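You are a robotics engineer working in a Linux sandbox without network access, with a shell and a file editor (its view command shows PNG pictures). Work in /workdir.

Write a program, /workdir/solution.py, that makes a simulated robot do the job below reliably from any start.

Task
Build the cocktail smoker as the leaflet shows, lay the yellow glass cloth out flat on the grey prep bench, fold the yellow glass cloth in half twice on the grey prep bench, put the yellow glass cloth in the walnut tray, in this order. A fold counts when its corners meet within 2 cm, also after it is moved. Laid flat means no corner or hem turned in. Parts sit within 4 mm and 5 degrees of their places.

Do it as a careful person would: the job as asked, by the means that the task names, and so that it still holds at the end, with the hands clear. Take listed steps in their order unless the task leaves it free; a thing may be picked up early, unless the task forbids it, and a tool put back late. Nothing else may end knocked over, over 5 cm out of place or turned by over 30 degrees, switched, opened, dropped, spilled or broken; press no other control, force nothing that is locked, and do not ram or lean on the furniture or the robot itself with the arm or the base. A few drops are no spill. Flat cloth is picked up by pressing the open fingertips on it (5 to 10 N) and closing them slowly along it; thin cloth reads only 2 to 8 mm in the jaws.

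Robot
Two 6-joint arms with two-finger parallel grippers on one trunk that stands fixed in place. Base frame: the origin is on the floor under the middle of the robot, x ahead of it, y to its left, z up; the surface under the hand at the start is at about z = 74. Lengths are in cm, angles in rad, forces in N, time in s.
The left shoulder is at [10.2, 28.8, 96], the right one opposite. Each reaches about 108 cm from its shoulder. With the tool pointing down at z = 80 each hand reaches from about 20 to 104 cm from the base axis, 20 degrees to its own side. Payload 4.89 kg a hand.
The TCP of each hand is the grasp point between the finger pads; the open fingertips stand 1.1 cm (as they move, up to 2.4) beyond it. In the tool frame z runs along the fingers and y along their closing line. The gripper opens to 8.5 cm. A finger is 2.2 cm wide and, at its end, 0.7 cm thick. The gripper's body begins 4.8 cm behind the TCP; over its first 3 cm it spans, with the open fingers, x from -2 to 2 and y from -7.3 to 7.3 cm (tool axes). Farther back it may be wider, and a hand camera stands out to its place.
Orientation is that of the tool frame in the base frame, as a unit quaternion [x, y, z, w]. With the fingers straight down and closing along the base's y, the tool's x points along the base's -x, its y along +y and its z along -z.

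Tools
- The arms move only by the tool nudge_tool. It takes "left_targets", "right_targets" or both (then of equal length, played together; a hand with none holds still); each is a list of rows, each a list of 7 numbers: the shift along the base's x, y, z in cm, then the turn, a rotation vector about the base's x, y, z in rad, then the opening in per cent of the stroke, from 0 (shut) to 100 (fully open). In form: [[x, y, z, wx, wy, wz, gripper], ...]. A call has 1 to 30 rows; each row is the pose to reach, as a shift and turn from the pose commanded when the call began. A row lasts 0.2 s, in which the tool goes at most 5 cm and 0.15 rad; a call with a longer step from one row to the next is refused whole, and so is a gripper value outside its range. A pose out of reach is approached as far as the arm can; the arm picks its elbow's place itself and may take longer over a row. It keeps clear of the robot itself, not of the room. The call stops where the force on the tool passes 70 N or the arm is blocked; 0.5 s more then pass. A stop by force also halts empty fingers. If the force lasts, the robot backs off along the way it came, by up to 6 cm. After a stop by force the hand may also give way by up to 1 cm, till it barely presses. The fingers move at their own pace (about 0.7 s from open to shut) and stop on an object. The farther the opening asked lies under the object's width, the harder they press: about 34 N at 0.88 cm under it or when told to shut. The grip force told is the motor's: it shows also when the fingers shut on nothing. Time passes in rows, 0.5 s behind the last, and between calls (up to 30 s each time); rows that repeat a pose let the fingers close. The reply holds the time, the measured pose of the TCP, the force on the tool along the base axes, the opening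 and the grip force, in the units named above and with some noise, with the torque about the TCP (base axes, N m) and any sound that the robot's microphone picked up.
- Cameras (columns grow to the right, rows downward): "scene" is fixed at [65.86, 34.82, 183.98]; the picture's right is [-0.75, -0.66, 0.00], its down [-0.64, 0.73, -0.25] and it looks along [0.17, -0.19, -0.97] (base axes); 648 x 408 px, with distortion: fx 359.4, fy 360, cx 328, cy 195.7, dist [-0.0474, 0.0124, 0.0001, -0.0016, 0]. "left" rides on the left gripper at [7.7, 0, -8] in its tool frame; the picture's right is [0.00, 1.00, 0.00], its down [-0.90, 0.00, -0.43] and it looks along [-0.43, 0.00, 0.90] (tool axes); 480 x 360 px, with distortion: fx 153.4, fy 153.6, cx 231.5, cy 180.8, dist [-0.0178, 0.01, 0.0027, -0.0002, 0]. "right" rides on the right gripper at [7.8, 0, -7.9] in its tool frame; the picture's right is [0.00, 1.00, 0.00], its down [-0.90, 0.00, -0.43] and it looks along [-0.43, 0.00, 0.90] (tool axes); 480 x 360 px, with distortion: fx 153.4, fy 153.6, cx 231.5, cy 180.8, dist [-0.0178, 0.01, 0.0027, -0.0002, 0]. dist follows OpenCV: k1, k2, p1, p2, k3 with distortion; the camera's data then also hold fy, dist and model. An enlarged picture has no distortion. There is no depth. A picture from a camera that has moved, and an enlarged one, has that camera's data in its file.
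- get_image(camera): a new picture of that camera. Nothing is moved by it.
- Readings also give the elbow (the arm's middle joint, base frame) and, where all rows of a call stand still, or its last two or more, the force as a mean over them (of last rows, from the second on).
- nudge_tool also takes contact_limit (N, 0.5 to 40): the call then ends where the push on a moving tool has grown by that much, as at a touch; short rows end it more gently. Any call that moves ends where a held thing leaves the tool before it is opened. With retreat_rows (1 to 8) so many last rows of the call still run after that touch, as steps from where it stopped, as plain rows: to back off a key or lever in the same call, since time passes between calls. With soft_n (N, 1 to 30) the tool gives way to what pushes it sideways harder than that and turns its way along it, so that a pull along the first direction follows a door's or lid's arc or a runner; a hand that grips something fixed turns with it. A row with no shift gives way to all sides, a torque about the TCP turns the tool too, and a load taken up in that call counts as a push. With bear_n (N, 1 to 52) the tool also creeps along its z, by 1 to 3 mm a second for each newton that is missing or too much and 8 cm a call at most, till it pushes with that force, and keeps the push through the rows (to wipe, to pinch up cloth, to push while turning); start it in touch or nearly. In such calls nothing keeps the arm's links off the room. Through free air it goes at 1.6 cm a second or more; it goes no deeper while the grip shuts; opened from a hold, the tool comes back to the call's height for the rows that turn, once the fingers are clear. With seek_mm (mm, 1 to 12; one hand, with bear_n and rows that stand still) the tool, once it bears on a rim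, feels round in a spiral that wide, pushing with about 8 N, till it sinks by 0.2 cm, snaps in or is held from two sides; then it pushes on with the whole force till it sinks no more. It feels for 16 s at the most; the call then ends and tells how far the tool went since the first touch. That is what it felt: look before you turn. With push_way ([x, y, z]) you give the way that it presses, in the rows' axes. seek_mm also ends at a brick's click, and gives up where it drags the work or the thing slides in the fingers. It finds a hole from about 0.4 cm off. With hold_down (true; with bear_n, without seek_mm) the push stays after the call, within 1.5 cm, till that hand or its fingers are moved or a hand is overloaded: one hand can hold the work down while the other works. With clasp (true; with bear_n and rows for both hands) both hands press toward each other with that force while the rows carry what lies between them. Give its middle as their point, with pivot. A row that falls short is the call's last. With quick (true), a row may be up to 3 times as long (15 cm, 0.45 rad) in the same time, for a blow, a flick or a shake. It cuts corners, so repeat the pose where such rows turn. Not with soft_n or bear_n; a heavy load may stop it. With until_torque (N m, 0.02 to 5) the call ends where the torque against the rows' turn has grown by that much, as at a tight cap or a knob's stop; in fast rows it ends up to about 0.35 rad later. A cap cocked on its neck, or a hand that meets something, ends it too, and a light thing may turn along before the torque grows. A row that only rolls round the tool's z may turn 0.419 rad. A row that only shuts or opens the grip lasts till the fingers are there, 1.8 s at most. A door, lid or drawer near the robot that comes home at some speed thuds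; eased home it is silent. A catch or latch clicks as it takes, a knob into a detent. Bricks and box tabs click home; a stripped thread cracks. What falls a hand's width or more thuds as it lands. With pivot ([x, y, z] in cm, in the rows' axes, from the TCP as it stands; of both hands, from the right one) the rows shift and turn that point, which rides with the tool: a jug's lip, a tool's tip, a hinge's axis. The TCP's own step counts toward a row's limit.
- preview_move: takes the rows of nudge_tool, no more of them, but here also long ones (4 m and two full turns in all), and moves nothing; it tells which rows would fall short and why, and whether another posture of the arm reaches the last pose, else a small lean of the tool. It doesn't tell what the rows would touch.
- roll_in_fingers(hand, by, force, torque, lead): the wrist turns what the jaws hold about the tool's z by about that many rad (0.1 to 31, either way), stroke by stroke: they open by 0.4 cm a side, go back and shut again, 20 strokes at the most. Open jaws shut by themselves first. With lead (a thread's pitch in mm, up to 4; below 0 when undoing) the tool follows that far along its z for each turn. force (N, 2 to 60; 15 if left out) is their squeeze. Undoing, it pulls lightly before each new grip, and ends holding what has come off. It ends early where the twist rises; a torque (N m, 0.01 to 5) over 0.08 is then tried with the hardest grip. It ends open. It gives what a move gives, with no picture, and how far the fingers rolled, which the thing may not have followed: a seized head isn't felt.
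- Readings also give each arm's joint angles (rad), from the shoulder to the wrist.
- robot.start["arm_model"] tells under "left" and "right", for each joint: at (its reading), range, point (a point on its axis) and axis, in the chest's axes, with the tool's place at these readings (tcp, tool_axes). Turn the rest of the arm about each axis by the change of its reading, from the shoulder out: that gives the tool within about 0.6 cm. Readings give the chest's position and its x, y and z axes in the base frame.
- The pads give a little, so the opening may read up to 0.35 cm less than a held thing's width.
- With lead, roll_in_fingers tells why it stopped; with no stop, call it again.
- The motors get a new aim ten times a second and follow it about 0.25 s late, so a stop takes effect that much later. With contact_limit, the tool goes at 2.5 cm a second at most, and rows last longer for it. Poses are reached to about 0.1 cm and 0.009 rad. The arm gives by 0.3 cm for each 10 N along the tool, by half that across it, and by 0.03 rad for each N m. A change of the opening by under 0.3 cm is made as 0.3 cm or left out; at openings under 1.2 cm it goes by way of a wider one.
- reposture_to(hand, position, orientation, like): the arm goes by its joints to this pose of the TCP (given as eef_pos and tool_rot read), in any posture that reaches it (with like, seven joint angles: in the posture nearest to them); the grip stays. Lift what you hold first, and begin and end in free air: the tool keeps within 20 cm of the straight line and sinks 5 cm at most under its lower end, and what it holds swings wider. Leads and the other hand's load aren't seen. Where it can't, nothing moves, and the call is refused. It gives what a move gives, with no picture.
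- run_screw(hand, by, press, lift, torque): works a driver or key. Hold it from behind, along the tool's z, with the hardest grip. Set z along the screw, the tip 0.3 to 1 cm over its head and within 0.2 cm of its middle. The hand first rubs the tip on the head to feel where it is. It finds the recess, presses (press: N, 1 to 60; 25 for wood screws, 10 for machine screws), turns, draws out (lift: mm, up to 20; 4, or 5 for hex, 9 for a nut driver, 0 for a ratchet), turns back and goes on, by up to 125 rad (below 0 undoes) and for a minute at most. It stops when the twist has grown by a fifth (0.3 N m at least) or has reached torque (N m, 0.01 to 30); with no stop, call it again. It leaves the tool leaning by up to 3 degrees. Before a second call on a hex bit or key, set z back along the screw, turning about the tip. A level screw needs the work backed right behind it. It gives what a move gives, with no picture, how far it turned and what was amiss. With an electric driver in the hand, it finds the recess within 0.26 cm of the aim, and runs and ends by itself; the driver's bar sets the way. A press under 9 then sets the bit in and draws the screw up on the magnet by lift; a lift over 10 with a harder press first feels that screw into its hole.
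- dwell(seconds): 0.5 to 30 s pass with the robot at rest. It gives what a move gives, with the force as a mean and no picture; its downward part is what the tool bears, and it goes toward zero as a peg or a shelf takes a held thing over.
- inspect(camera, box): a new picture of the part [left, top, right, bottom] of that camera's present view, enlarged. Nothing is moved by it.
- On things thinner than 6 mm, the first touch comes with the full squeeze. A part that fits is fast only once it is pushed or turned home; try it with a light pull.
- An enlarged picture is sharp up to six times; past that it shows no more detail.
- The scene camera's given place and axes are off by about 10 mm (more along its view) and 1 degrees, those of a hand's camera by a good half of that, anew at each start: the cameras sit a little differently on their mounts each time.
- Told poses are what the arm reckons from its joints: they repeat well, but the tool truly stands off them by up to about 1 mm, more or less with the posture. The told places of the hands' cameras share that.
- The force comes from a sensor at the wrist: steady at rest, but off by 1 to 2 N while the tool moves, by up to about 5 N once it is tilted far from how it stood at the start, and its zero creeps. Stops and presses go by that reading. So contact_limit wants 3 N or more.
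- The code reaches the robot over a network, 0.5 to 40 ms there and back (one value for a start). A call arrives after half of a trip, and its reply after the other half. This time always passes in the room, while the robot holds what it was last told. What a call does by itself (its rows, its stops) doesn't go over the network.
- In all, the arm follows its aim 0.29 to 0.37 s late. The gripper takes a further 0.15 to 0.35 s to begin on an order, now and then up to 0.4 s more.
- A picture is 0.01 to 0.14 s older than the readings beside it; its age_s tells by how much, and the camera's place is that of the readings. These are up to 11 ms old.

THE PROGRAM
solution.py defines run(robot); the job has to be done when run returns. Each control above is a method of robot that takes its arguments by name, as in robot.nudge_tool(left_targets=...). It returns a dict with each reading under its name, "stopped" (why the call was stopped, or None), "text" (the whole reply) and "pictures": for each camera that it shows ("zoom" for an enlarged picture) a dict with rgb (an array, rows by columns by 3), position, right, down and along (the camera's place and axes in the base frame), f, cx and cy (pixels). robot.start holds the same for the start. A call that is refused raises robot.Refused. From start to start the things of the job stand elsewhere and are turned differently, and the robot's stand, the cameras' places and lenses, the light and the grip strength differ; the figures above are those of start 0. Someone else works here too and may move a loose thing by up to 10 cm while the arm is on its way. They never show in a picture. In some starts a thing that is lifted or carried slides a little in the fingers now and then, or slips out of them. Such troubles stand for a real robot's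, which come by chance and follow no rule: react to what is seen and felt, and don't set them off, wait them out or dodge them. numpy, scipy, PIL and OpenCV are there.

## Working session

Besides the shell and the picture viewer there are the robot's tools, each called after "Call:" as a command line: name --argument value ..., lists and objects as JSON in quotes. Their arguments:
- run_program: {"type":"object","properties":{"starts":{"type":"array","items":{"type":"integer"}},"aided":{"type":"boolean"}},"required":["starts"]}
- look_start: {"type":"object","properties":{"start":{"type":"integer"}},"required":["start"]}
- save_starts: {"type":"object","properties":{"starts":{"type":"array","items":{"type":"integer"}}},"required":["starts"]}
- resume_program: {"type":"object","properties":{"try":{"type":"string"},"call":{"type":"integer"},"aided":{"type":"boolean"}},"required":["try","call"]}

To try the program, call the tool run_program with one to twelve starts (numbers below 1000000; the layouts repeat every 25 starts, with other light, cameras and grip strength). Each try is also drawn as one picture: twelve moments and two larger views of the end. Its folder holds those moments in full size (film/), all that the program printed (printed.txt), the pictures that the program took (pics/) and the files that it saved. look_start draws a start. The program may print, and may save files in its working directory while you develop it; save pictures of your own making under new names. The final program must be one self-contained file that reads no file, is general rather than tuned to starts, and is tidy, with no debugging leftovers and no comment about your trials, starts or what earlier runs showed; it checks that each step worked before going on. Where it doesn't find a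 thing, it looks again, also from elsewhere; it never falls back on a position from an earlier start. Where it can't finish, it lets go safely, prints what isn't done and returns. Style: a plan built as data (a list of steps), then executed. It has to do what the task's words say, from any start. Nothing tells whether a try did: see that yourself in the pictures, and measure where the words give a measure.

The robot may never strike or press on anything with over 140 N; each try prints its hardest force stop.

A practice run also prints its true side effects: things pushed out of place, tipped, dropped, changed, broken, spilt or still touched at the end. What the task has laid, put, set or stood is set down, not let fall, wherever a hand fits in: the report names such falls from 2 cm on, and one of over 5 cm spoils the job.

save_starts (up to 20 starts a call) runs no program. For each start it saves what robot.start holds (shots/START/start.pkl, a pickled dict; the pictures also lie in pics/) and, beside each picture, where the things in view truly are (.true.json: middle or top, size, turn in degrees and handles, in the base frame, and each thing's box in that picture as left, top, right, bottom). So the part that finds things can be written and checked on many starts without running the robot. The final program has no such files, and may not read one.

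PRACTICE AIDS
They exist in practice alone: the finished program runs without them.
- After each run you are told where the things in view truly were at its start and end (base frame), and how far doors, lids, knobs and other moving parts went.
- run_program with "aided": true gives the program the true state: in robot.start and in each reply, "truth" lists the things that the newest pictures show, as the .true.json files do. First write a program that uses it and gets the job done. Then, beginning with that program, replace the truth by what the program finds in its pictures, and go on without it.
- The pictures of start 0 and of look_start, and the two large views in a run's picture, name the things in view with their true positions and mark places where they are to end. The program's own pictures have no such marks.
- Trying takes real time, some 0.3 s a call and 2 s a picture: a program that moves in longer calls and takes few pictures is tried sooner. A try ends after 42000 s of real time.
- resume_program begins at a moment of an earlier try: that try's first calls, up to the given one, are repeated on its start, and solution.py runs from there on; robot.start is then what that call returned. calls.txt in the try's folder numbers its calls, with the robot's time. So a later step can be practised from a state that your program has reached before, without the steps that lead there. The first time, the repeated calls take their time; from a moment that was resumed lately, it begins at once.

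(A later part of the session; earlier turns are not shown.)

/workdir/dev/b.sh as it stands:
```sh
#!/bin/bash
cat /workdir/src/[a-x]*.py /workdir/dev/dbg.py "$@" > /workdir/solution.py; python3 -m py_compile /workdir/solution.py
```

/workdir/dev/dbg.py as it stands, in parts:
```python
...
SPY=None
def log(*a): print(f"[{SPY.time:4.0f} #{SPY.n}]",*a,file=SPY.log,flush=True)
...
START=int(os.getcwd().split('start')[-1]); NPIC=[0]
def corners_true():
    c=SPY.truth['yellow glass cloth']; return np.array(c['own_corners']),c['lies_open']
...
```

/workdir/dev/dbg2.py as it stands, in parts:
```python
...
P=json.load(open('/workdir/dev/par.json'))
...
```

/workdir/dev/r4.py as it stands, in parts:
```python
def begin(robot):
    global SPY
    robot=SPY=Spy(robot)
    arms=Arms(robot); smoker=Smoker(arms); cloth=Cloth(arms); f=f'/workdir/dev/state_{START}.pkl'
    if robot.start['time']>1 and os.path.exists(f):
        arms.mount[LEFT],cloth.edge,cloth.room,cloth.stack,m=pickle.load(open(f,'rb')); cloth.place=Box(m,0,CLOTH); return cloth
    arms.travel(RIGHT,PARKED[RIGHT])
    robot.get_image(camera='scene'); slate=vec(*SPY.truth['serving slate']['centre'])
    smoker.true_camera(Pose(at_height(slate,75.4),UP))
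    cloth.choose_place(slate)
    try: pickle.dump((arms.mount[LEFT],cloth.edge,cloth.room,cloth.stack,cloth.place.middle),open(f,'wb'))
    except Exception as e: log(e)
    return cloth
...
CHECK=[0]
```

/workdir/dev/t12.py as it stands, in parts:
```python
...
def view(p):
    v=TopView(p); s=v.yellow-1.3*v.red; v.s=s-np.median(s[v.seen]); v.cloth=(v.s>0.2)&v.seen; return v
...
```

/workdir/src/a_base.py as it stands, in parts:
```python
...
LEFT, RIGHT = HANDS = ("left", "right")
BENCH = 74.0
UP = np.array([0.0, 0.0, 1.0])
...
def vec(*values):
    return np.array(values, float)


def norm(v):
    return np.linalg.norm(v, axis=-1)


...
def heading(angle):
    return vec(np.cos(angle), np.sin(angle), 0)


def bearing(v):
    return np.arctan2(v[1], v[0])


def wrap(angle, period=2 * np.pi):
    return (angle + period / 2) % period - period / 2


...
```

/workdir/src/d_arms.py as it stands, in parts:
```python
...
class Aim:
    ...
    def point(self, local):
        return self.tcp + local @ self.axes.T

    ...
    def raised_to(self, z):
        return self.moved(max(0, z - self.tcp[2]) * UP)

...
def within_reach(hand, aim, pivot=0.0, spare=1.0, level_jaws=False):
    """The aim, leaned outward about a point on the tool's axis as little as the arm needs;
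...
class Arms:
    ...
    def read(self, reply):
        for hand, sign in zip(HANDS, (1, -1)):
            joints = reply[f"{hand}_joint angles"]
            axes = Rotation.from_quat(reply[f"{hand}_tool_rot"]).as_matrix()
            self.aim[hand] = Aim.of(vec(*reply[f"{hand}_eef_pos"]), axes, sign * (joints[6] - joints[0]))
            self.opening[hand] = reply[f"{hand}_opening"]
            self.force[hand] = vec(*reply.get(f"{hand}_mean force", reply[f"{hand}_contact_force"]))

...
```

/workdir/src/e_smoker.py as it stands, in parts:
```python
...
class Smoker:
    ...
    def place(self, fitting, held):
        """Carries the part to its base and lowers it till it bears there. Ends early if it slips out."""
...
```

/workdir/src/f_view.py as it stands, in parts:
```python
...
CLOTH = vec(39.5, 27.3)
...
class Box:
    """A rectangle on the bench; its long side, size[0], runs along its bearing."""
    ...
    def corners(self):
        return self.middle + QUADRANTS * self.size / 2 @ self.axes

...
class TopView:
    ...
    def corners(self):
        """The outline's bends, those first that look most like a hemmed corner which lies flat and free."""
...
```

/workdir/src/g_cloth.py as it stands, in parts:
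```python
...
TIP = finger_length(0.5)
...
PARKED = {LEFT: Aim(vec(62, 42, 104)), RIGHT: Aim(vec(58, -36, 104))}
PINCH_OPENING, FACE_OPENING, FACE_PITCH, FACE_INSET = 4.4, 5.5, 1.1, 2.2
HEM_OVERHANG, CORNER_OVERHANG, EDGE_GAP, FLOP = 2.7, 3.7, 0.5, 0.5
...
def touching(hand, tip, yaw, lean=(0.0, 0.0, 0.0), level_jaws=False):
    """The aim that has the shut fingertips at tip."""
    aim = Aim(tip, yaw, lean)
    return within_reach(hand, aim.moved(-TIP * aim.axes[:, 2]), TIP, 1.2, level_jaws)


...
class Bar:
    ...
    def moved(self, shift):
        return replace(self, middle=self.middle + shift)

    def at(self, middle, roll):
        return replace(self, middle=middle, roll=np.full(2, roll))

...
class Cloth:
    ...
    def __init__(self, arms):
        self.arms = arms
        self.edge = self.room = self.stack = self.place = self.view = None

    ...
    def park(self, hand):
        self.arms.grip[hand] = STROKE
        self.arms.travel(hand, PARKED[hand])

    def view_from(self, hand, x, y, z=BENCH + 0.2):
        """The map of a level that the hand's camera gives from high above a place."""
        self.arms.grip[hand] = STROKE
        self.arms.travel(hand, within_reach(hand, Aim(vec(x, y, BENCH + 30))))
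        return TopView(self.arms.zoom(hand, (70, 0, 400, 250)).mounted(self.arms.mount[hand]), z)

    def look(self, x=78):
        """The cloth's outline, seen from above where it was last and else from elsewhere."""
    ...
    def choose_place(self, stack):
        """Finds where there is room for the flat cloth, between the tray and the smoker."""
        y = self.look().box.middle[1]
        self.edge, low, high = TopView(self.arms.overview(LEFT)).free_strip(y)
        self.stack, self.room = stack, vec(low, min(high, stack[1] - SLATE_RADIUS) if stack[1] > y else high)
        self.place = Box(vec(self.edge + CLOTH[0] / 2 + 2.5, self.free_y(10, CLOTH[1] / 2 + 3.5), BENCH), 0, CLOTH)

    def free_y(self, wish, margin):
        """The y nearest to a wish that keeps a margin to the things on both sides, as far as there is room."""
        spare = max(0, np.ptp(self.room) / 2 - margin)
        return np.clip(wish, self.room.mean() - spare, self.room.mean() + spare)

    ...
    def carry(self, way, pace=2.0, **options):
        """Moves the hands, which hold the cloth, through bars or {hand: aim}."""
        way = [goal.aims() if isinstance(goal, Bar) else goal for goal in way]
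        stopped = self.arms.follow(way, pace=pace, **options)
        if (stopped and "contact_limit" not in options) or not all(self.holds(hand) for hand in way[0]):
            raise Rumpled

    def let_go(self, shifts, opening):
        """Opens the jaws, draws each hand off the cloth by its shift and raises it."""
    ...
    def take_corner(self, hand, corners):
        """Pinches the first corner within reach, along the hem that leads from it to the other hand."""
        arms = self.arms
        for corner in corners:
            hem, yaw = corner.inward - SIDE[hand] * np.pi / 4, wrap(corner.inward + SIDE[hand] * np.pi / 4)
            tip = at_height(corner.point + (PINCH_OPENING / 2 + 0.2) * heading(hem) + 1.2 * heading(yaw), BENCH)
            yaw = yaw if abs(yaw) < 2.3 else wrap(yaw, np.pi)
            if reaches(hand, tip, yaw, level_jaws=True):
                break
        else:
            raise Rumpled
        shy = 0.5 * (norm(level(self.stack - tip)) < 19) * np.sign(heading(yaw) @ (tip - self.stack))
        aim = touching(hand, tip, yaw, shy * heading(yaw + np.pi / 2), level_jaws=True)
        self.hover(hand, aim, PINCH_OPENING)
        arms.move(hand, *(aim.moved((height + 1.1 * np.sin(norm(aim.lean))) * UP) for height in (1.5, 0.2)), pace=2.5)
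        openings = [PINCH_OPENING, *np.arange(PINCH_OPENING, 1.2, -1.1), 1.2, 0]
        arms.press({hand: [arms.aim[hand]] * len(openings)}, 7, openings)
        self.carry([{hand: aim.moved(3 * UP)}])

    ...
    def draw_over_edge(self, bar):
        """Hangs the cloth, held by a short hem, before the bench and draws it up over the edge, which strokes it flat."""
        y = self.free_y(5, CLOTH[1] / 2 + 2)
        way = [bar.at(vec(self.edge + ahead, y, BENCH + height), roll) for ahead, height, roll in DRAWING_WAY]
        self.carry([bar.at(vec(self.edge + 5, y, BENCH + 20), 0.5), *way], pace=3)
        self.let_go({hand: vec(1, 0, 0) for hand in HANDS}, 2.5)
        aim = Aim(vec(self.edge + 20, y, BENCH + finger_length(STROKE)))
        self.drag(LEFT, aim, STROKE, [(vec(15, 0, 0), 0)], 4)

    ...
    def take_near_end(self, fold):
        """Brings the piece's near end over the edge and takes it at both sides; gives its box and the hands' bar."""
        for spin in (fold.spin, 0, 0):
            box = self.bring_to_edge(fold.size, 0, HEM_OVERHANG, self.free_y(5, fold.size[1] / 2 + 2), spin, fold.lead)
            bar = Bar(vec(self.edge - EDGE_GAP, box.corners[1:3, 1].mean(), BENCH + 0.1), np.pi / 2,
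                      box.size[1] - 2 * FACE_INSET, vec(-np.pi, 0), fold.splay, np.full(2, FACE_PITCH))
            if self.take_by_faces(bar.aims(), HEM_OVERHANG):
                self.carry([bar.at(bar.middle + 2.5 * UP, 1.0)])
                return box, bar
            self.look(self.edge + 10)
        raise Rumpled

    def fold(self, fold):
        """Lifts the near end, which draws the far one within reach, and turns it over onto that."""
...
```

View /workdir/view/a.png

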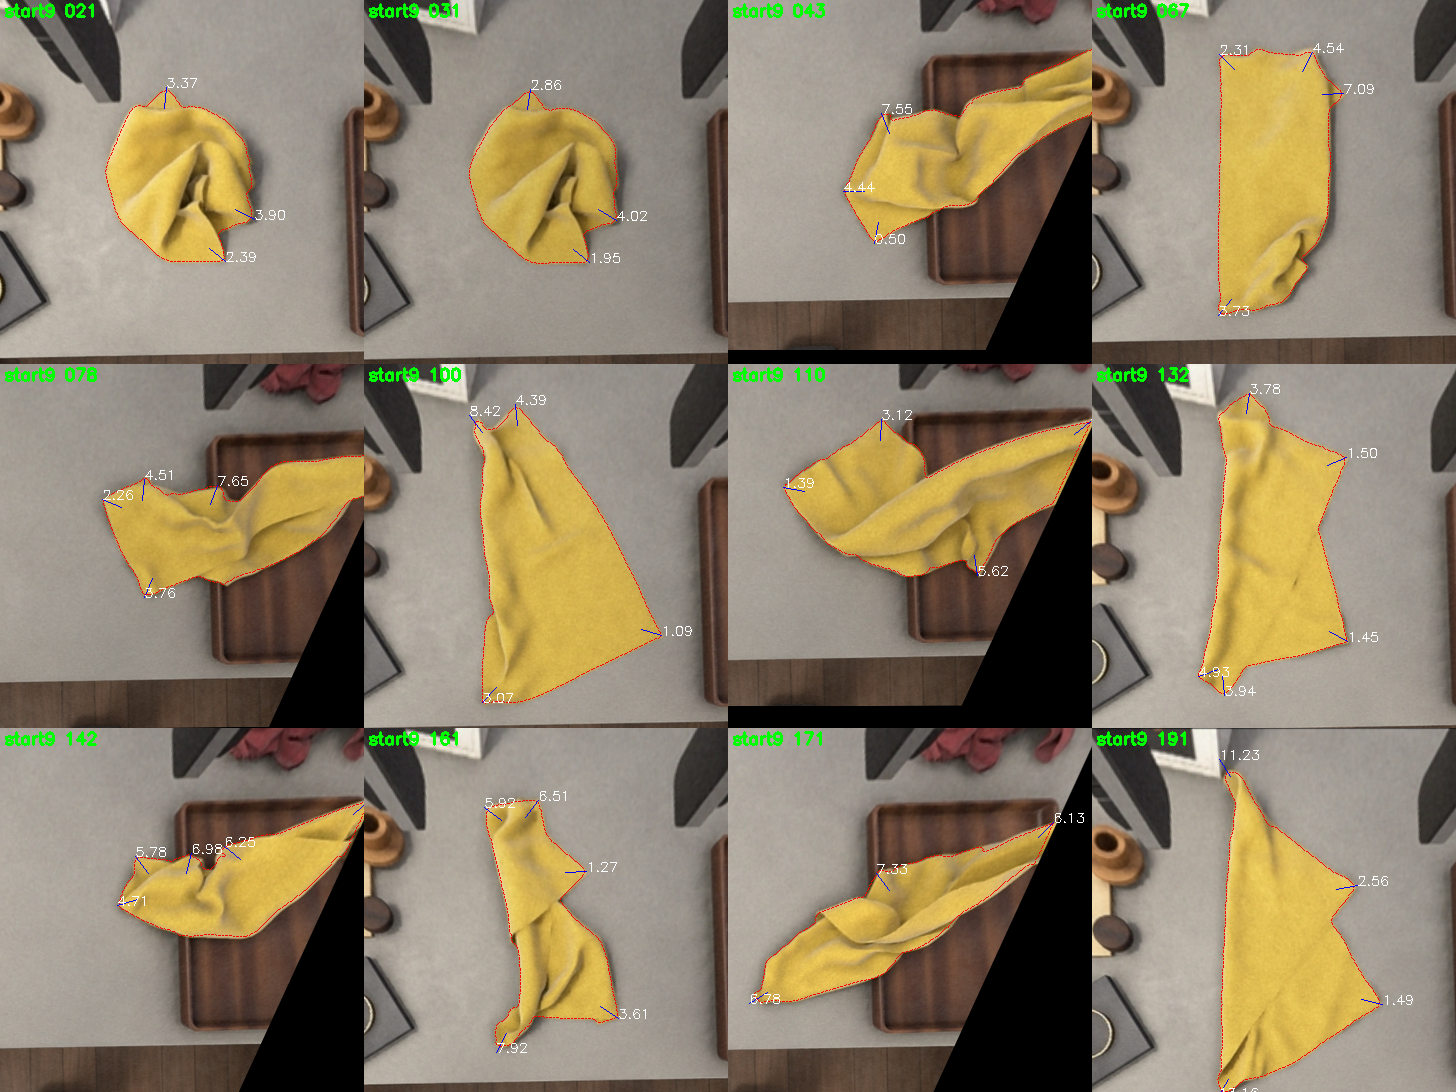

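```bash
cd /workdir; ls dev/state_*.pkl | tr '\n' ' '; python3 - <<'EOF'
p='src/g_cloth.py'; s=open(p).read()
def rep(a,b,n=1):
    global s
    assert s.count(a)==n,(a,s.count(a)); s=s.replace(a,b)
rep("+ 1.2 * heading(yaw), BENCH)","+ PINCH_INSET * heading(yaw), BENCH)")
rep("PINCH_OPENING, FACE_OPENING, FACE_PITCH, FACE_INSET = 4.4, 5.5, 1.1, 2.2","PINCH_OPENING, PINCH_INSET = 4.4, 1.2\nFACE_OPENING, FACE_PITCH, FACE_INSET = 5.5, 1.1, 2.2")
rep("self.edge = self.room = self.stack = self.place = self.view = None","self.edge = self.room = self.stack = self.place = self.lane = self.view = None")
rep("0, CLOTH)\n\n    def free_y","0, CLOTH)\n        self.lane = self.free_y(min(5, stack[1] - 31), CLOTH[1] / 2 + 2)\n\n    def free_y")
rep("""        y = self.free_y(5, CLOTH[1] / 2 + 2)
        way = [bar.at(vec(self.edge + ahead, y, BENCH""","""        y = self.lane
        way = [bar.at(vec(self.edge + ahead, y, BENCH""")
rep("HEM_OVERHANG, self.free_y(5, fold.size[1] / 2 + 2), spin","HEM_OVERHANG, self.lane, spin")
open(p,'w').write(s)
p='dev/r4.py'; s=open(p).read()
rep("cloth.place=Box(m,0,CLOTH); return cloth","cloth.place=Box(m,0,CLOTH); cloth.lane=cloth.free_y(min(5,cloth.stack[1]-31),CLOTH[1]/2+2); return cloth")
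rep("if robot.start['time']>1 and os.path.exists(f):","if (robot.start['time']>1 or P.get('quick')) and os.path.exists(f):")
open(p,'w').write(s)
EOF
cat > dev/r14.py <<'EOF'
def run(robot):
    global PINCH_OPENING, PINCH_INSET
    try:
        cloth=begin(robot); arms=cloth.arms
        v=P['var'][str(START)]; PINCH_OPENING,PINCH_INSET=v[:2]
        cloth.look(); cloth.park(LEFT)
        c=cloth.view.corners[0]; c=replace(c,point=c.point+vec(*v[2:4],0))
        C0=corners_true()[0]
        cloth.take_corner(RIGHT,[c]); tip=arms.aim[RIGHT].tcp
        cloth.carry([{RIGHT:arms.aim[RIGHT].moved(16*UP)}],3)
        SPY.get_image(camera='scene'); C=corners_true()[0]
        log('RES',v,'tip-c2',(tip-C0[2])[:2],'inward',round(c.inward,2),'open',arms.opening[RIGHT],'dist',norm(C-arms.aim[RIGHT].point(TIP*UP)).round(1))
    except Exception as e: log('RES',v,repr(e)); log(traceback.format_exc())
EOF
grep -h "PINCH right" runs/05[24]_*/log.txt | head -0; for r in runs/052_* runs/054_*; do python3 - $r <<'EOF'
import sys,re,ast,numpy as np
L=open(sys.argv[1]+'/log.txt').read().split('\n')
i=[k for k,l in enumerate(L) if 'PINCH right' in l][0]
tr=lambda l:np.array(ast.literal_eval(l.split('TRUE ')[1])[0])
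tip=np.array([float(x) for x in re.findall(r'\[([^\]]*)\]$',L[i].strip())[0].split()])
nx=[l for l in L[i:] if 'look area' in l][0]
print(sys.argv[1],(tip-tr(L[i-1])[2])[:2].round(2),tr(nx)[:,2])
EOF
done
```

```text
dev/state_0.pkl dev/state_1.pkl dev/state_10.pkl dev/state_12.pkl dev/state_14.pkl dev/state_17.pkl dev/state_2.pkl dev/state_20.pkl dev/state_4.pkl dev/state_5.pkl dev/state_6.pkl dev/state_8.pkl dev/state_9.pkl runs/052_start1 [1.16 2.32] [74.1 74.7 89.5 74.1]
runs/052_start10 [1.27 2.2 ] [74.1 74.7 89.6 74.1]
runs/052_start12 [1.19 2.13] [74.1 74.7 91.8 74.1]
runs/052_start2 [1.14 2.02] [74.1 74.1 90.8 74.1]
runs/052_start20 [1.29 2.13] [74.1 74.1 89.6 74.1]
runs/052_start5 [1.15 2.14] [74.1 74.1 89.5 74.1]
runs/052_start8 [1.12 2.18] [74.1 74.1 89.6 74.1]
runs/052_start9 [1.3  2.35] [74.1 90.8 89.6 74.1]
runs/054_start12 [0.71 2.04] [74.1 74.7 91.7 74.1]
runs/054_start14 [0.92 2.02] [74.1 76.5 89.6 74.1]
runs/054_start2 [0.94 2.06] [74.1 74.1 90.3 74.1]
runs/054_start20 [0.91 1.98] [74.1 74.1 89.9 74.1]
runs/054_start8 [0.8 2.1] [74.1 74.1 89.7 74.1]
runs/054_start9 [0.98 2.42] [74.1 90.1 89.6 74.1]
```

```bash
cd /workdir; echo '{"quick":1,"var":{"9":[3.4,1.0,0,0],"0":[3.4,1.0,0,0.5],"1":[3.4,1.0,0,-0.5],"10":[3.4,1.0,0.5,0],"12":[3.4,1.0,-0.4,0],"14":[2.8,1.0,0,0],"17":[2.8,1.0,0,0.5],"2":[2.8,1.0,0,-0.4],"20":[4.4,1.2,0,0.5],"4":[4.4,1.2,0,-0.6],"5":[3.4,1.0,0.5,0.7],"6":[3.8,1.0,0,0]}}' > dev/par.json; dev/b.sh dev/r4.py dev/dbg2.py dev/r14.py
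```

```text
(no output)
```

Call:
run_program --starts '[9,0,1,10,12,14,17,2,20,4,5,6]' --aided true

```text
start 9: the program ran to its end; ended at 29 s after 12 calls; force stops 0; side effects: glass cloth is still touched; picture: runs/055_start9/film.png
truly, at the start (base frame, cm): serving slate middle [71.8, 42.8, 75.1], turned -59.0 degrees; small rocks glass middle [94.7, 63.1, 77.8], turned -27.0 degrees; oak smoker top middle [95.9, 38.7, 76.6], turned 148.0 degrees; steel burner cup middle [86.5, 59.1, 76.2], turned 89.0 degrees; dark smoker lid middle [85.5, 39.4, 75.7], turned -90.0 degrees; yellow glass cloth middle [86.9, 13.8, 76.0], its own corners [[89.1, 5.0, 74.1], [77.7, 12.9, 74.4], [75.1, 9.4, 74.4], [100.0, 17.2, 74.1]], 34% lying open; grey prep bench top [101.8, 17.3, 74.0], turned -90.0 degrees; cloth tray top [80.0, -20.4, 74.6], turned -89.0 degrees; walnut tray middle [80.0, -20.4, 75.3], turned -89.0 degrees
truly, at the end (base frame, cm): serving slate middle [71.8, 42.8, 75.1], turned -59.0 degrees; small rocks glass middle [94.7, 63.1, 77.8], turned -27.0 degrees; oak smoker top middle [95.9, 38.7, 76.6], turned 148.0 degrees; steel burner cup middle [86.5, 59.1, 76.2], turned 89.0 degrees; dark smoker lid middle [85.5, 39.4, 75.7], turned -90.0 degrees; yellow glass cloth middle [84.6, 12.6, 78.5], its own corners [[90.3, 5.2, 74.1], [74.5, 8.5, 74.1], [74.9, 11.0, 92.5], [93.2, 26.8, 74.1]], 32% lying open; grey prep bench top [101.8, 17.3, 74.0], turned -90.0 degrees; cloth tray top [80.0, -20.4, 74.6], turned -89.0 degrees; walnut tray middle [80.0, -20.4, 75.3], turned -89.0 degrees; smoker board middle [91.8, 49.8, 74.4], turned -90.0 degrees

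start 0: the program ran to its end; ended at 23 s after 12 calls; force stops 0; side effects: glass cloth is still touched; picture: runs/055_start0/film.png
truly, at the start (base frame, cm): serving slate middle [67.6, 31.7, 75.1], turned -116.0 degrees; small rocks glass middle [90.2, 48.8, 77.8], turned -44.0 degrees; oak smoker top middle [93.7, 28.8, 77.0], turned -179.0 degrees; steel burner cup middle [84.3, 37.9, 76.2], turned -179.0 degrees; dark smoker lid middle [83.4, 31.5, 75.9], turned 87.0 degrees; yellow glass cloth middle [81.9, -1.3, 76.0], its own corners [[84.1, -10.0, 74.1], [72.7, -2.2, 74.4], [70.1, -5.6, 74.4], [95.0, 2.1, 74.1]], 34% lying open; grey prep bench top [96.8, 2.3, 74.0], turned -90.0 degrees; cloth tray top [75.5, -36.6, 74.6], turned -86.0 degrees; walnut tray middle [75.5, -36.6, 75.3], turned -86.0 degrees; smoker board middle [89.4, 33.5, 74.4], turned -89.0 degrees
truly, at the end (base frame, cm): serving slate middle [67.6, 31.7, 75.1], turned -116.0 degrees; small rocks glass middle [90.2, 48.8, 77.8], turned -44.0 degrees; oak smoker top middle [93.7, 28.8, 77.0], turned -179.0 degrees; steel burner cup middle [84.3, 37.9, 76.2], turned -179.0 degrees; dark smoker lid middle [83.4, 31.5, 75.9], turned 87.0 degrees; yellow glass cloth middle [78.7, -2.6, 78.7], its own corners [[84.9, -9.9, 74.1], [67.6, -8.6, 74.1], [68.8, -3.9, 92.0], [88.1, 11.8, 74.1]], 35% lying open; grey prep bench top [96.8, 2.3, 74.0], turned -90.0 degrees; cloth tray top [75.5, -36.6, 74.6], turned -86.0 degrees; walnut tray middle [75.5, -36.6, 75.3], turned -86.0 degrees; smoker board middle [89.4, 33.5, 74.4], turned -89.0 degrees

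start 1: the program ran to its end; ended at 28 s after 12 calls; force stops 0; side effects: glass cloth is still touched; picture: runs/055_start1/film.png
truly, at the start (base frame, cm): serving slate middle [66.4, 44.3, 75.1], turned 167.0 degrees; small rocks glass middle [85.7, 58.8, 77.8], turned 95.0 degrees; oak smoker top middle [90.9, 35.4, 77.0], turned -159.0 degrees; steel burner cup middle [80.4, 49.0, 76.2], turned -144.0 degrees; dark smoker lid middle [80.7, 42.1, 75.9], turned 68.0 degrees; yellow glass cloth middle [81.9, 8.7, 76.0], its own corners [[84.1, 0.0, 74.1], [72.7, 7.8, 74.4], [70.1, 4.4, 74.4], [95.0, 12.1, 74.1]], 34% lying open; grey prep bench top [96.8, 12.3, 74.0], turned -90.0 degrees; cloth tray top [76.2, -19.1, 74.6], turned -80.0 degrees; walnut tray middle [76.2, -19.1, 75.3], turned -80.0 degrees
truly, at the end (base frame, cm): serving slate middle [66.4, 44.3, 75.1], turned 167.0 degrees; small rocks glass middle [85.7, 58.8, 77.8], turned 95.0 degrees; oak smoker top middle [90.9, 35.4, 77.0], turned -159.0 degrees; steel burner cup middle [80.4, 49.0, 76.2], turned -144.0 degrees; dark smoker lid middle [80.7, 42.1, 75.9], turned 68.0 degrees; yellow glass cloth middle [79.6, 6.9, 78.6], its own corners [[85.2, 0.0, 74.1], [69.5, 1.6, 74.1], [70.3, 5.5, 93.4], [87.8, 21.6, 74.1]], 33% lying open; grey prep bench top [96.8, 12.3, 74.0], turned -90.0 degrees; cloth tray top [76.2, -19.1, 74.6], turned -80.0 degrees; walnut tray middle [76.2, -19.1, 75.3], turned -80.0 degrees; smoker board middle [86.8, 44.8, 74.4], turned -90.0 degrees

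start 10: the program ran to its end; ended at 24 s after 12 calls; force stops 0; side effects: glass cloth is still touched; picture: runs/055_start10/film.png
truly, at the start (base frame, cm): serving slate middle [67.2, 53.3, 75.1], turned 4.0 degrees; small rocks glass middle [86.1, 63.8, 77.8], turned 22.0 degrees; oak smoker top middle [92.3, 42.7, 77.0], turned -8.0 degrees; steel burner cup middle [82.3, 48.8, 76.2], turned 99.0 degrees; dark smoker lid middle [82.5, 40.6, 75.9], turned -144.0 degrees; yellow glass cloth middle [81.9, 13.7, 76.0], its own corners [[84.1, 5.0, 74.1], [72.7, 12.8, 74.4], [70.1, 9.4, 74.4], [95.0, 17.1, 74.1]], 34% lying open; grey prep bench top [96.8, 17.3, 74.0], turned -90.0 degrees; cloth tray top [77.9, -20.2, 74.6], turned -97.0 degrees; smoker board middle [87.2, 47.0, 74.4], turned -97.0 degrees; walnut tray middle [77.9, -20.2, 75.3], turned -97.0 degrees
truly, at the end (base frame, cm): serving slate middle [67.2, 53.3, 75.1], turned 4.0 degrees; small rocks glass middle [86.1, 63.8, 77.8], turned 22.0 degrees; oak smoker top middle [92.3, 42.7, 77.0], turned -8.0 degrees; steel burner cup middle [82.3, 48.8, 76.2], turned 99.0 degrees; dark smoker lid middle [82.5, 40.6, 75.9], turned -144.0 degrees; yellow glass cloth middle [79.0, 12.1, 79.1], its own corners [[84.6, 5.0, 74.1], [68.6, 8.5, 74.3], [69.6, 10.6, 92.5], [87.1, 26.5, 74.1]], 32% lying open; grey prep bench top [96.8, 17.3, 74.0], turned -90.0 degrees; cloth tray top [77.9, -20.2, 74.6], turned -97.0 degrees; walnut tray middle [77.9, -20.2, 75.3], turned -97.0 degrees; smoker board middle [87.2, 47.0, 74.4], turned -97.0 degrees

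start 12: the program ran to its end; ended at 26 s after 12 calls; force stops 0; side effects: glass cloth is still touched; picture: runs/055_start12/film.png
truly, at the start (base frame, cm): serving slate middle [66.5, 29.5, 75.1], turned 153.0 degrees; small rocks glass middle [97.3, 46.6, 77.8], turned 87.0 degrees; oak smoker top middle [93.3, 29.8, 77.0], turned 135.0 degrees; steel burner cup middle [82.5, 22.5, 75.4], turned 174.0 degrees; dark smoker lid middle [82.8, 43.8, 75.9], turned 151.0 degrees; yellow glass cloth middle [81.9, -1.3, 76.0], its own corners [[84.1, -10.0, 74.1], [72.7, -2.2, 74.4], [70.1, -5.6, 74.4], [95.0, 2.1, 74.1]], 34% lying open; grey prep bench top [96.8, 2.3, 74.0], turned -90.0 degrees; cloth tray top [76.7, -36.6, 74.6], turned -85.0 degrees; smoker board middle [86.8, 34.7, 74.4], turned -90.0 degrees; walnut tray middle [76.7, -36.6, 75.3], turned -85.0 degrees
truly, at the end (base frame, cm): serving slate middle [66.5, 29.5, 75.1], turned 153.0 degrees; small rocks glass middle [97.3, 46.6, 77.8], turned 87.0 degrees; oak smoker top middle [93.3, 29.8, 77.0], turned 135.0 degrees; steel burner cup middle [82.5, 22.5, 75.4], turned 174.0 degrees; dark smoker lid middle [82.8, 43.8, 75.9], turned 151.0 degrees; yellow glass cloth middle [78.7, -2.8, 78.7], its own corners [[85.0, -9.8, 74.1], [67.7, -9.6, 74.3], [70.0, -4.1, 92.6], [87.9, 12.0, 74.1]], 35% lying open; grey prep bench top [96.8, 2.3, 74.0], turned -90.0 degrees; cloth tray top [76.7, -36.6, 74.6], turned -85.0 degrees; walnut tray middle [76.7, -36.6, 75.3], turned -85.0 degrees; smoker board middle [86.8, 34.7, 74.4], turned -90.0 degrees

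start 14: the program ran to its end; ended at 28 s after 12 calls; force stops 0; side effects: glass cloth is still touched; picture: runs/055_start14/film.png
truly, at the start (base frame, cm): serving slate middle [67.8, 35.7, 75.1], turned 117.0 degrees; small rocks glass middle [96.2, 59.2, 77.8], turned 29.0 degrees; oak smoker top middle [90.4, 36.1, 77.0], turned -123.0 degrees; steel burner cup middle [83.9, 51.4, 76.2], turned -114.0 degrees; dark smoker lid middle [81.8, 39.0, 75.9], turned 176.0 degrees; yellow glass cloth middle [81.9, 8.7, 76.0], its own corners [[84.1, 0.0, 74.1], [72.7, 7.8, 74.4], [70.1, 4.4, 74.4], [95.0, 12.1, 74.1]], 34% lying open; grey prep bench top [96.8, 12.3, 74.0], turned -90.0 degrees; cloth tray top [75.6, -26.2, 74.6], turned -83.0 degrees; smoker board middle [87.1, 43.1, 74.4], turned -94.0 degrees; walnut tray middle [75.6, -26.2, 75.3], turned -83.0 degrees
truly, at the end (base frame, cm): serving slate middle [67.8, 35.7, 75.1], turned 117.0 degrees; small rocks glass middle [96.2, 59.2, 77.8], turned 29.0 degrees; oak smoker top middle [90.4, 36.1, 77.0], turned -123.0 degrees; steel burner cup middle [83.9, 51.4, 76.2], turned -114.0 degrees; dark smoker lid middle [81.8, 39.0, 75.9], turned 176.0 degrees; yellow glass cloth middle [79.3, 6.9, 78.6], its own corners [[84.7, 0.0, 74.1], [68.7, 0.8, 74.1], [70.6, 5.5, 93.4], [86.9, 21.8, 74.1]], 33% lying open; grey prep bench top [96.8, 12.3, 74.0], turned -90.0 degrees; cloth tray top [75.6, -26.2, 74.6], turned -83.0 degrees; walnut tray middle [75.6, -26.2, 75.3], turned -83.0 degrees; smoker board middle [87.1, 43.1, 74.4], turned -94.0 degrees

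start 17: the program ran to its end; ended at 22 s after 12 calls; force stops 0; side effects: glass cloth is still touched; picture: runs/055_start17/film.png
truly, at the start (base frame, cm): serving slate middle [65.4, 36.7, 75.1], turned -10.0 degrees; small rocks glass middle [88.7, 44.4, 78.7], turned 138.0 degrees; oak smoker top middle [92.3, 27.2, 77.0], turned -26.0 degrees; steel burner cup middle [84.0, 28.7, 76.2], turned 91.0 degrees; dark smoker lid middle [77.2, 28.2, 75.7], turned -27.0 degrees; yellow glass cloth middle [81.9, -1.3, 76.0], its own corners [[84.1, -10.0, 74.1], [72.7, -2.2, 74.4], [70.1, -5.6, 74.4], [95.0, 2.1, 74.1]], 34% lying open; grey prep bench top [96.8, 2.3, 74.0], turned -90.0 degrees; cloth tray top [76.7, -36.9, 74.6], turned -103.0 degrees; smoker board middle [86.8, 35.6, 74.4], turned -90.0 degrees; walnut tray middle [76.7, -36.9, 75.3], turned -103.0 degrees
truly, at the end (base frame, cm): serving slate middle [65.4, 36.7, 75.1], turned -10.0 degrees; small rocks glass middle [88.7, 44.4, 78.7], turned 138.0 degrees; oak smoker top middle [92.3, 27.2, 77.0], turned -26.0 degrees; steel burner cup middle [84.0, 28.7, 76.2], turned 91.0 degrees; dark smoker lid middle [77.2, 28.2, 75.7], turned -27.0 degrees; yellow glass cloth middle [79.8, -2.6, 78.5], its own corners [[84.4, -10.0, 74.1], [69.3, -6.8, 74.1], [70.0, -6.1, 91.1], [90.7, 8.9, 74.1]], 32% lying open; grey prep bench top [96.8, 2.3, 74.0], turned -90.0 degrees; cloth tray top [76.7, -36.9, 74.6], turned -103.0 degrees; smoker board middle [86.8, 35.6, 74.4], turned -90.0 degrees; walnut tray middle [76.7, -36.9, 75.3], turned -103.0 degrees

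start 2: the program ran to its end; ended at 28 s after 12 calls; force stops 0; side effects: glass cloth is still touched; picture: runs/055_start2/film.png
truly, at the start (base frame, cm): serving slate middle [64.6, 37.2, 75.1], turned -105.0 degrees; small rocks glass middle [96.2, 48.8, 78.3], turned -103.0 degrees; oak smoker top middle [88.6, 38.9, 77.0], turned 175.0 degrees; steel burner cup middle [81.3, 53.7, 76.2], turned 76.0 degrees; dark smoker lid middle [80.4, 35.3, 75.9], turned -79.0 degrees; yellow glass cloth middle [81.9, 8.7, 76.0], its own corners [[84.1, 0.0, 74.1], [72.7, 7.8, 74.4], [70.1, 4.4, 74.4], [95.0, 12.1, 74.1]], 34% lying open; grey prep bench top [96.8, 12.3, 74.0], turned -90.0 degrees; cloth tray top [79.3, -30.8, 74.6], turned -90.0 degrees; smoker board middle [84.8, 44.1, 74.4], turned -95.0 degrees; walnut tray middle [79.3, -30.8, 75.3], turned -90.0 degrees
truly, at the end (base frame, cm): serving slate middle [64.6, 37.2, 75.1], turned -105.0 degrees; small rocks glass middle [96.2, 48.8, 78.3], turned -103.0 degrees; oak smoker top middle [88.6, 38.9, 77.0], turned 175.0 degrees; steel burner cup middle [81.3, 53.7, 76.2], turned 76.0 degrees; dark smoker lid middle [80.4, 35.3, 75.9], turned -79.0 degrees; yellow glass cloth middle [81.0, 7.5, 78.2], its own corners [[84.4, 0.0, 74.1], [70.0, 3.4, 74.1], [70.0, 5.2, 92.7], [92.9, 16.3, 74.1]], 30% lying open; grey prep bench top [96.8, 12.3, 74.0], turned -90.0 degrees; cloth tray top [79.3, -30.8, 74.6], turned -90.0 degrees; smoker board middle [84.8, 44.1, 74.4], turned -95.0 degrees; walnut tray middle [79.3, -30.8, 75.3], turned -90.0 degrees

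start 20: the program ran to its end; ended at 27 s after 12 calls; force stops 0; side effects: glass cloth is still touched; picture: runs/055_start20/film.png
truly, at the start (base frame, cm): serving slate middle [65.7, 37.0, 75.1], turned -8.0 degrees; small rocks glass middle [95.0, 39.7, 78.7], turned 35.0 degrees; oak smoker top middle [94.9, 26.3, 76.7], turned -35.0 degrees; steel burner cup middle [81.8, 42.4, 76.2], turned 0.0 degrees; dark smoker lid middle [79.2, 28.4, 75.7], turned -125.0 degrees; yellow glass cloth middle [81.9, -1.3, 76.0], its own corners [[84.1, -10.0, 74.1], [72.7, -2.2, 74.4], [70.1, -5.6, 74.4], [95.0, 2.1, 74.1]], 34% lying open; grey prep bench top [96.8, 2.3, 74.0], turned -90.0 degrees; cloth tray top [78.0, -39.0, 74.6], turned -90.0 degrees; walnut tray middle [78.0, -39.0, 75.3], turned -90.0 degrees
truly, at the end (base frame, cm): serving slate middle [65.7, 37.0, 75.1], turned -8.0 degrees; small rocks glass middle [95.0, 39.7, 78.7], turned 35.0 degrees; oak smoker top middle [94.9, 26.3, 76.7], turned -35.0 degrees; steel burner cup middle [81.8, 42.4, 76.2], turned 0.0 degrees; dark smoker lid middle [79.2, 28.4, 75.7], turned -125.0 degrees; yellow glass cloth middle [79.3, -2.5, 78.7], its own corners [[85.5, -9.7, 74.1], [69.1, -7.4, 74.1], [70.3, -4.2, 91.4], [88.0, 11.9, 74.1]], 34% lying open; grey prep bench top [96.8, 2.3, 74.0], turned -90.0 degrees; cloth tray top [78.0, -39.0, 74.6], turned -90.0 degrees; smoker board middle [88.0, 36.4, 74.4], turned -83.0 degrees; walnut tray middle [78.0, -39.0, 75.3], turned -90.0 degrees

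start 4: the program ran to its end; ended at 27 s after 12 calls; force stops 0; side effects: glass cloth is still touched; picture: runs/055_start4/film.png
truly, at the start (base frame, cm): serving slate middle [65.4, 30.4, 75.1], turned 33.0 degrees; small rocks glass middle [93.4, 38.5, 78.7], turned 74.0 degrees; oak smoker top middle [96.1, 25.8, 76.7], turned 45.0 degrees; steel burner cup middle [82.5, 40.6, 76.2], turned 174.0 degrees; dark smoker lid middle [77.6, 27.8, 75.6], turned -9.0 degrees; yellow glass cloth middle [81.9, -1.3, 76.0], its own corners [[84.1, -10.0, 74.1], [72.7, -2.2, 74.4], [70.1, -5.6, 74.4], [95.0, 2.1, 74.1]], 34% lying open; grey prep bench top [96.8, 2.3, 74.0], turned -90.0 degrees; cloth tray top [77.4, -28.6, 74.6], turned -82.0 degrees; walnut tray middle [77.4, -28.6, 75.3], turned -82.0 degrees; smoker board middle [87.1, 35.7, 74.4], turned -96.0 degrees
truly, at the end (base frame, cm): serving slate middle [65.4, 30.4, 75.1], turned 33.0 degrees; small rocks glass middle [93.4, 38.5, 78.7], turned 74.0 degrees; oak smoker top middle [96.1, 25.8, 76.7], turned 45.0 degrees; steel burner cup middle [82.5, 40.6, 76.2], turned 174.0 degrees; dark smoker lid middle [77.6, 27.8, 75.6], turned -9.0 degrees; yellow glass cloth middle [79.0, -3.0, 78.9], its own corners [[85.0, -9.9, 74.1], [68.9, -7.2, 74.3], [69.9, -4.1, 92.9], [87.2, 11.8, 74.1]], 33% lying open; grey prep bench top [96.8, 2.3, 74.0], turned -90.0 degrees; cloth tray top [77.4, -28.6, 74.6], turned -82.0 degrees; walnut tray middle [77.4, -28.6, 75.3], turned -82.0 degrees; smoker board middle [87.1, 35.7, 74.4], turned -96.0 degrees

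start 5: the program ran to its end; ended at 29 s after 12 calls; force stops 0; side effects: glass cloth is still touched; picture: runs/055_start5/film.png
truly, at the start (base frame, cm): serving slate middle [66.8, 45.9, 75.1], turned -16.0 degrees; small rocks glass middle [88.9, 48.5, 78.7], turned -53.0 degrees; oak smoker top middle [95.8, 37.4, 76.7], turned -62.0 degrees; steel burner cup middle [79.6, 45.6, 76.2], turned -107.0 degrees; dark smoker lid middle [85.6, 35.7, 75.9], turned 155.0 degrees; yellow glass cloth middle [81.9, 8.7, 76.0], its own corners [[84.1, 0.0, 74.1], [72.7, 7.8, 74.4], [70.1, 4.4, 74.4], [95.0, 12.1, 74.1]], 34% lying open; grey prep bench top [96.8, 12.3, 74.0], turned -90.0 degrees; cloth tray top [74.5, -30.6, 74.6], turned -93.0 degrees
truly, at the end (base frame, cm): serving slate middle [66.8, 45.9, 75.1], turned -16.0 degrees; small rocks glass middle [88.9, 48.5, 78.7], turned -53.0 degrees; oak smoker top middle [95.8, 37.4, 76.7], turned -62.0 degrees; steel burner cup middle [79.6, 45.6, 76.2], turned -107.0 degrees; dark smoker lid middle [85.6, 35.7, 75.9], turned 155.0 degrees; yellow glass cloth middle [78.8, 7.4, 78.7], its own corners [[85.3, 0.2, 74.1], [68.0, 1.2, 74.1], [69.4, 5.6, 91.2], [87.8, 22.0, 74.1]], 35% lying open; grey prep bench top [96.8, 12.3, 74.0], turned -90.0 degrees; cloth tray top [74.5, -30.6, 74.6], turned -93.0 degrees; smoker board middle [86.0, 43.8, 74.4], turned -93.0 degrees; walnut tray middle [74.5, -30.6, 75.3], turned -93.0 degrees

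start 6: the program ran to its end; ended at 25 s after 12 calls; force stops 0; side effects: glass cloth is still touched; picture: runs/055_start6/film.png
truly, at the start (base frame, cm): serving slate middle [65.1, 29.4, 75.1], turned 158.0 degrees; small rocks glass middle [94.0, 46.1, 78.4], turned 126.0 degrees; oak smoker top middle [90.8, 28.7, 77.0], turned -131.0 degrees; steel burner cup middle [82.8, 42.3, 76.2], turned 160.0 degrees; dark smoker lid middle [79.0, 29.3, 75.9], turned 24.0 degrees; yellow glass cloth middle [81.9, -1.3, 76.0], its own corners [[84.1, -10.0, 74.1], [72.7, -2.2, 74.4], [70.1, -5.6, 74.4], [95.0, 2.1, 74.1]], 34% lying open; grey prep bench top [96.8, 2.3, 74.0], turned -90.0 degrees; cloth tray top [76.7, -34.6, 74.6], turned -86.0 degrees; walnut tray middle [76.7, -34.6, 75.3], turned -86.0 degrees; smoker board middle [84.8, 36.4, 74.4], turned -99.0 degrees
truly, at the end (base frame, cm): serving slate middle [65.1, 29.4, 75.1], turned 158.0 degrees; small rocks glass middle [94.0, 46.1, 78.4], turned 126.0 degrees; oak smoker top middle [90.8, 28.7, 77.0], turned -131.0 degrees; steel burner cup middle [82.8, 42.3, 76.2], turned 160.0 degrees; dark smoker lid middle [79.0, 29.3, 75.9], turned 24.0 degrees; yellow glass cloth middle [79.1, -2.9, 78.9], its own corners [[84.8, -9.9, 74.1], [68.7, -7.8, 74.1], [70.3, -3.8, 92.7], [88.5, 11.7, 74.1]], 34% lying open; grey prep bench top [96.8, 2.3, 74.0], turned -90.0 degrees; cloth tray top [76.7, -34.6, 74.6], turned -86.0 degrees; walnut tray middle [76.7, -34.6, 75.3], turned -86.0 degrees; smoker board middle [84.8, 36.4, 74.4], turned -99.0 degrees
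```

```bash
cd /workdir; grep -h RES runs/055_*/log.txt | sort -k4
```

```text
[  28 #8] RES [2.8, 1.0, 0, -0.4] tip-c2 [0.66 0.89] inward 0.91 open 0.21 dist [23.6 18.7  0.7 30.9]
[  22 #8] RES [2.8, 1.0, 0, 0.5] tip-c2 [0.86 1.88] inward 0.8 open 0.22 dist [23.8 18.9  2.9 29.9]
[  28 #8] RES [2.8, 1.0, 0, 0] tip-c2 [0.67 1.12] inward 0.87 open 0.23 dist [23.9 19.3  0.8 29.5]
[  26 #8] RES [3.4, 1.0, -0.4, 0] tip-c2 [0.18 1.51] inward 0.78 open 0.28 dist [24.4 19.3  0.3 30.2]
[  28 #8] RES [3.4, 1.0, 0, -0.5] tip-c2 [0.66 1.14] inward 0.88 open 0.24 dist [24.1 18.9  1.  29.8]
[  23 #8] RES [3.4, 1.0, 0, 0.5] tip-c2 [0.81 2.25] inward 0.81 open 0.15 dist [24.2 19.6  2.3 29.5]
[  28 #8] RES [3.4, 1.0, 0, 0] tip-c2 [0.75 1.7 ] inward 0.93 open 0.27 dist [24.2 18.7  0.9 29.8]
[  29 #8] RES [3.4, 1.0, 0.5, 0.7] tip-c2 [1.01 2.27] inward 0.86 open 0.21 dist [24.2 19.6  2.5 29.3]
[  24 #8] RES [3.4, 1.0, 0.5, 0] tip-c2 [1.15 1.55] inward 0.94 open 0.21 dist [23.6 18.6  1.6 28.9]
[  25 #8] RES [3.8, 1.0, 0, 0] tip-c2 [0.88 1.81] inward 0.78 open 0.28 dist [24.  19.2  0.7 29.9]
[  27 #8] RES [4.4, 1.2, 0, -0.6] tip-c2 [0.96 1.64] inward 0.83 open 0.24 dist [23.9 18.8  1.2 29.2]
[  27 #8] RES [4.4, 1.2, 0, 0.5] tip-c2 [1.07 2.57] inward 0.79 open 0.29 dist [24.5 19.2  2.  29.2]
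```

```bash
cd /workdir; sed -i 's/^PINCH_OPENING, PINCH_INSET = 4.4, 1.2/PINCH_OPENING, PINCH_INSET = 3.4, 1.0/' src/g_cloth.py
cat src/[a-x]*.py > /tmp/m.py; python3 - <<'EOF'
exec(open('/tmp/m.py').read())
for p in ((76,18,126),(76,8,126),(72,18,126),(81,23,126),(76,24,126),(76,10,118),(76,-5,107),(76,-28,90)):
    for yaw in (0,1.57,-1.57):
        try: a=touching(RIGHT,vec(*p)-2.4*UP,yaw); print(p,yaw,np.round(a.lean,2),round(a.yaw,2))
        except Trouble as e: print(p,yaw,e)
EOF
for r in runs/05[24]_*; do grep -A1 -m1 "PINCH right" $r/log.txt | tail -1 | sed -E 's/.*m[0-9.]+ \[(.*)\] TRUE.*/\1/' ; done
```

```text
(76, 18, 126) 0 [ 0.4  -0.47  0.  ] 0.0
(76, 18, 126) 1.57 [ 0.4  -0.47  0.  ] 1.57
(76, 18, 126) -1.57 [ 0.4  -0.47  0.  ] -1.57
(76, 8, 126) 0 [ 0.26 -0.36  0.  ] 0.0
(76, 8, 126) 1.57 [ 0.26 -0.36  0.  ] 1.57
(76, 8, 126) -1.57 [ 0.26 -0.36  0.  ] -1.57
(72, 18, 126) 0 [ 0.35 -0.38  0.  ] 0.0
(72, 18, 126) 1.57 [ 0.35 -0.38  0.  ] 1.57
(72, 18, 126) -1.57 [ 0.35 -0.38  0.  ] -1.57
(81, 23, 126) 0 [ 0.58 -0.67  0.  ] 0.0
(81, 23, 126) 1.57 [ 0.58 -0.67  0.  ] 1.57
(81, 23, 126) -1.57 [ 0.58 -0.67  0.  ] -1.57
(76, 24, 126) 0 [ 0.52 -0.55  0.  ] 0.0
(76, 24, 126) 1.57 [ 0.52 -0.55  0.  ] 1.57
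(76, 24, 126) -1.57 [ 0.52 -0.55  0.  ] -1.57
(76, 10, 118) 0 [ 0.19 -0.26  0.  ] 0.0
(76, 10, 118) 1.57 [ 0.19 -0.26  0.  ] 1.57
(76, 10, 118) -1.57 [ 0.19 -0.26  0.  ] -1.57
(76, -5, 107) 0 [ 0. -0.  0.] 0.0
(76, -5, 107) 1.57 [ 0. -0.  0.] 1.57
(76, -5, 107) -1.57 [ 0. -0.  0.] -1.57
(76, -28, 90) 0 [ 0. -0.  0.] 0.0
(76, -28, 90) 1.57 [ 0. -0.  0.] 1.57
(76, -28, 90) -1.57 [ 0. -0.  0.] -1.57
([67.6, 3.4], 1.0), ([83.4, -29.6], 2.7), ([93.4, -34.3], 4.8), ([88.1, -11.1], 5.3)
([65.8, 1.4], 0.7), ([89.2, -16.6], 3.5), ([91.2, -35.7], 3.6), ([82.5, -31.8], 3.8)
([68.7, -4.2], 0.8), ([71.8, -23.1], 2.0), ([91.0, -42.0], 3.4), ([88.8, -6.4], 9.6)
([67.7, 2.0], 0.6), ([94.8, -36.7], 3.0), ([89.4, -4.1], 6.4), ([88.1, 3.0], 9.5)
([69.6, 0.0], 0.4), ([93.3, -39.1], 3.0), ([88.9, -5.7], 9.1)
([65.1, 2.5], 0.6), ([91.0, -35.5], 3.8), ([90.8, -15.4], 5.1), ([85.9, 3.1], 10.2)
([69.7, 3.6], -0.0), ([93.2, -36.7], 3.4), ([89.2, -0.2], 5.4)
([70.5, -1.6], 0.9), ([100.1, -37.1], 3.1), ([79.6, 2.9], 3.6), ([85.6, -3.0], 7.8)
([69.4, -3.3], 1.1), ([71.8, -18.6], 3.2), ([92.6, -42.6], 4.0), ([88.6, -5.5], 6.7)
([67.6, 2.7], 0.7), ([92.7, -36.5], 4.5), ([88.2, 3.9], 9.3), ([73.4, -17.1], 11.0)
([68.9, 2.4], 0.6), ([88.6, -30.5], 4.1), ([89.7, -34.7], 4.5), ([88.0, 1.1], 8.9)
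([69.8, -0.6], 1.0), ([91.1, -38.1], 4.6), ([88.9, -24.4], 6.3), ([89.5, -5.9], 8.1)
([67.4, -1.0], -0.1), ([83.7, -32.9], 5.6), ([91.2, -36.2], 10.0), ([88.3, 1.5], 10.0)
([70.0, -0.8], 0.5), ([98.9, -36.8], 3.8), ([88.6, -2.0], 7.3)
```

```bash
cd /workdir; grep -n "PINCH_OPENING, PINCH_INSET =" src/g_cloth.py; cat > dev/r15.py <<'EOF'
def report(cloth,view,tag):
    arms=cloth.arms; SPY.get_image(camera='scene'); C=corners_true()[0]; tip=arms.aim[RIGHT].point(TIP*UP)
    d=norm(C-tip); h=d.argmin(); order=[h,h^1,3-h,h^2]
    cs=[]
    for c in view.corners:
        if c.point[1]>tip[1]+15:
            e=norm(C[order]-c.point); k=e.argmin()
            cs.append(f"({'HLSD'[k] if e[k]<1.5 else '-'} f{c.flaw:.1f} r{norm(c.point-tip):.1f} a{wrap(c.inward-bearing(tip-c.point)):.2f})")
    log('RES',tag,'true H/L/S/D r',d[order].round(1),'z',(C[order,2]-74.1).round(1),*cs)
    return order
def trail(cloth,yaw):
    arms=cloth.arms; x,y=cloth.edge+19,cloth.lane+13
    way=[touching(RIGHT,vec(x,y-along,BENCH+height),yaw) for along,height in ((10,40),(0,50),(0,49),(8,42),(22,30),(45,14))]
    cloth.carry([{RIGHT:a} for a in [within_reach(RIGHT,arms.aim[RIGHT].raised_to(BENCH+14),TIP,0.3)]+way],3)
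    return cloth.view_from(LEFT,x-2,y-3)
def run(robot):
    try:
        cloth=begin(robot); arms=cloth.arms; CHECK[0]=1
        for k in range(3):
            cloth.look(); cloth.park(LEFT)
            cs=cloth.view.corners
            cloth.take_corner(RIGHT,cs[min(k,1,len(cs)-1)*(START%2):])
            for yaw in P['yaws'][str(START)]:
                report(cloth,trail(cloth,yaw),f'round {k} yaw {yaw}'); cloth.park(LEFT)
            if k<2:
                m=cloth.place.middle
                cloth.carry([{RIGHT:touching(RIGHT,m+vec(*o),0)} for o in ((-3,-10,40),(0,0,30),(3,-3,15),(-3,2,6),(-4,-4,2))],3)
                cloth.let_go({RIGHT:np.zeros(3)},3)
    except Exception as e: log('RES',repr(e)); log(traceback.format_exc())
EOF
echo '{"quick":1,"yaws":{"9":[0,1.57],"0":[1.57,0],"1":[-1.57,0],"10":[0,-1.57]}}' > dev/par.json; dev/b.sh dev/r4.py dev/dbg2.py dev/r15.py
```

```text
7:PINCH_OPENING, PINCH_INSET = 3.4, 1.0
```

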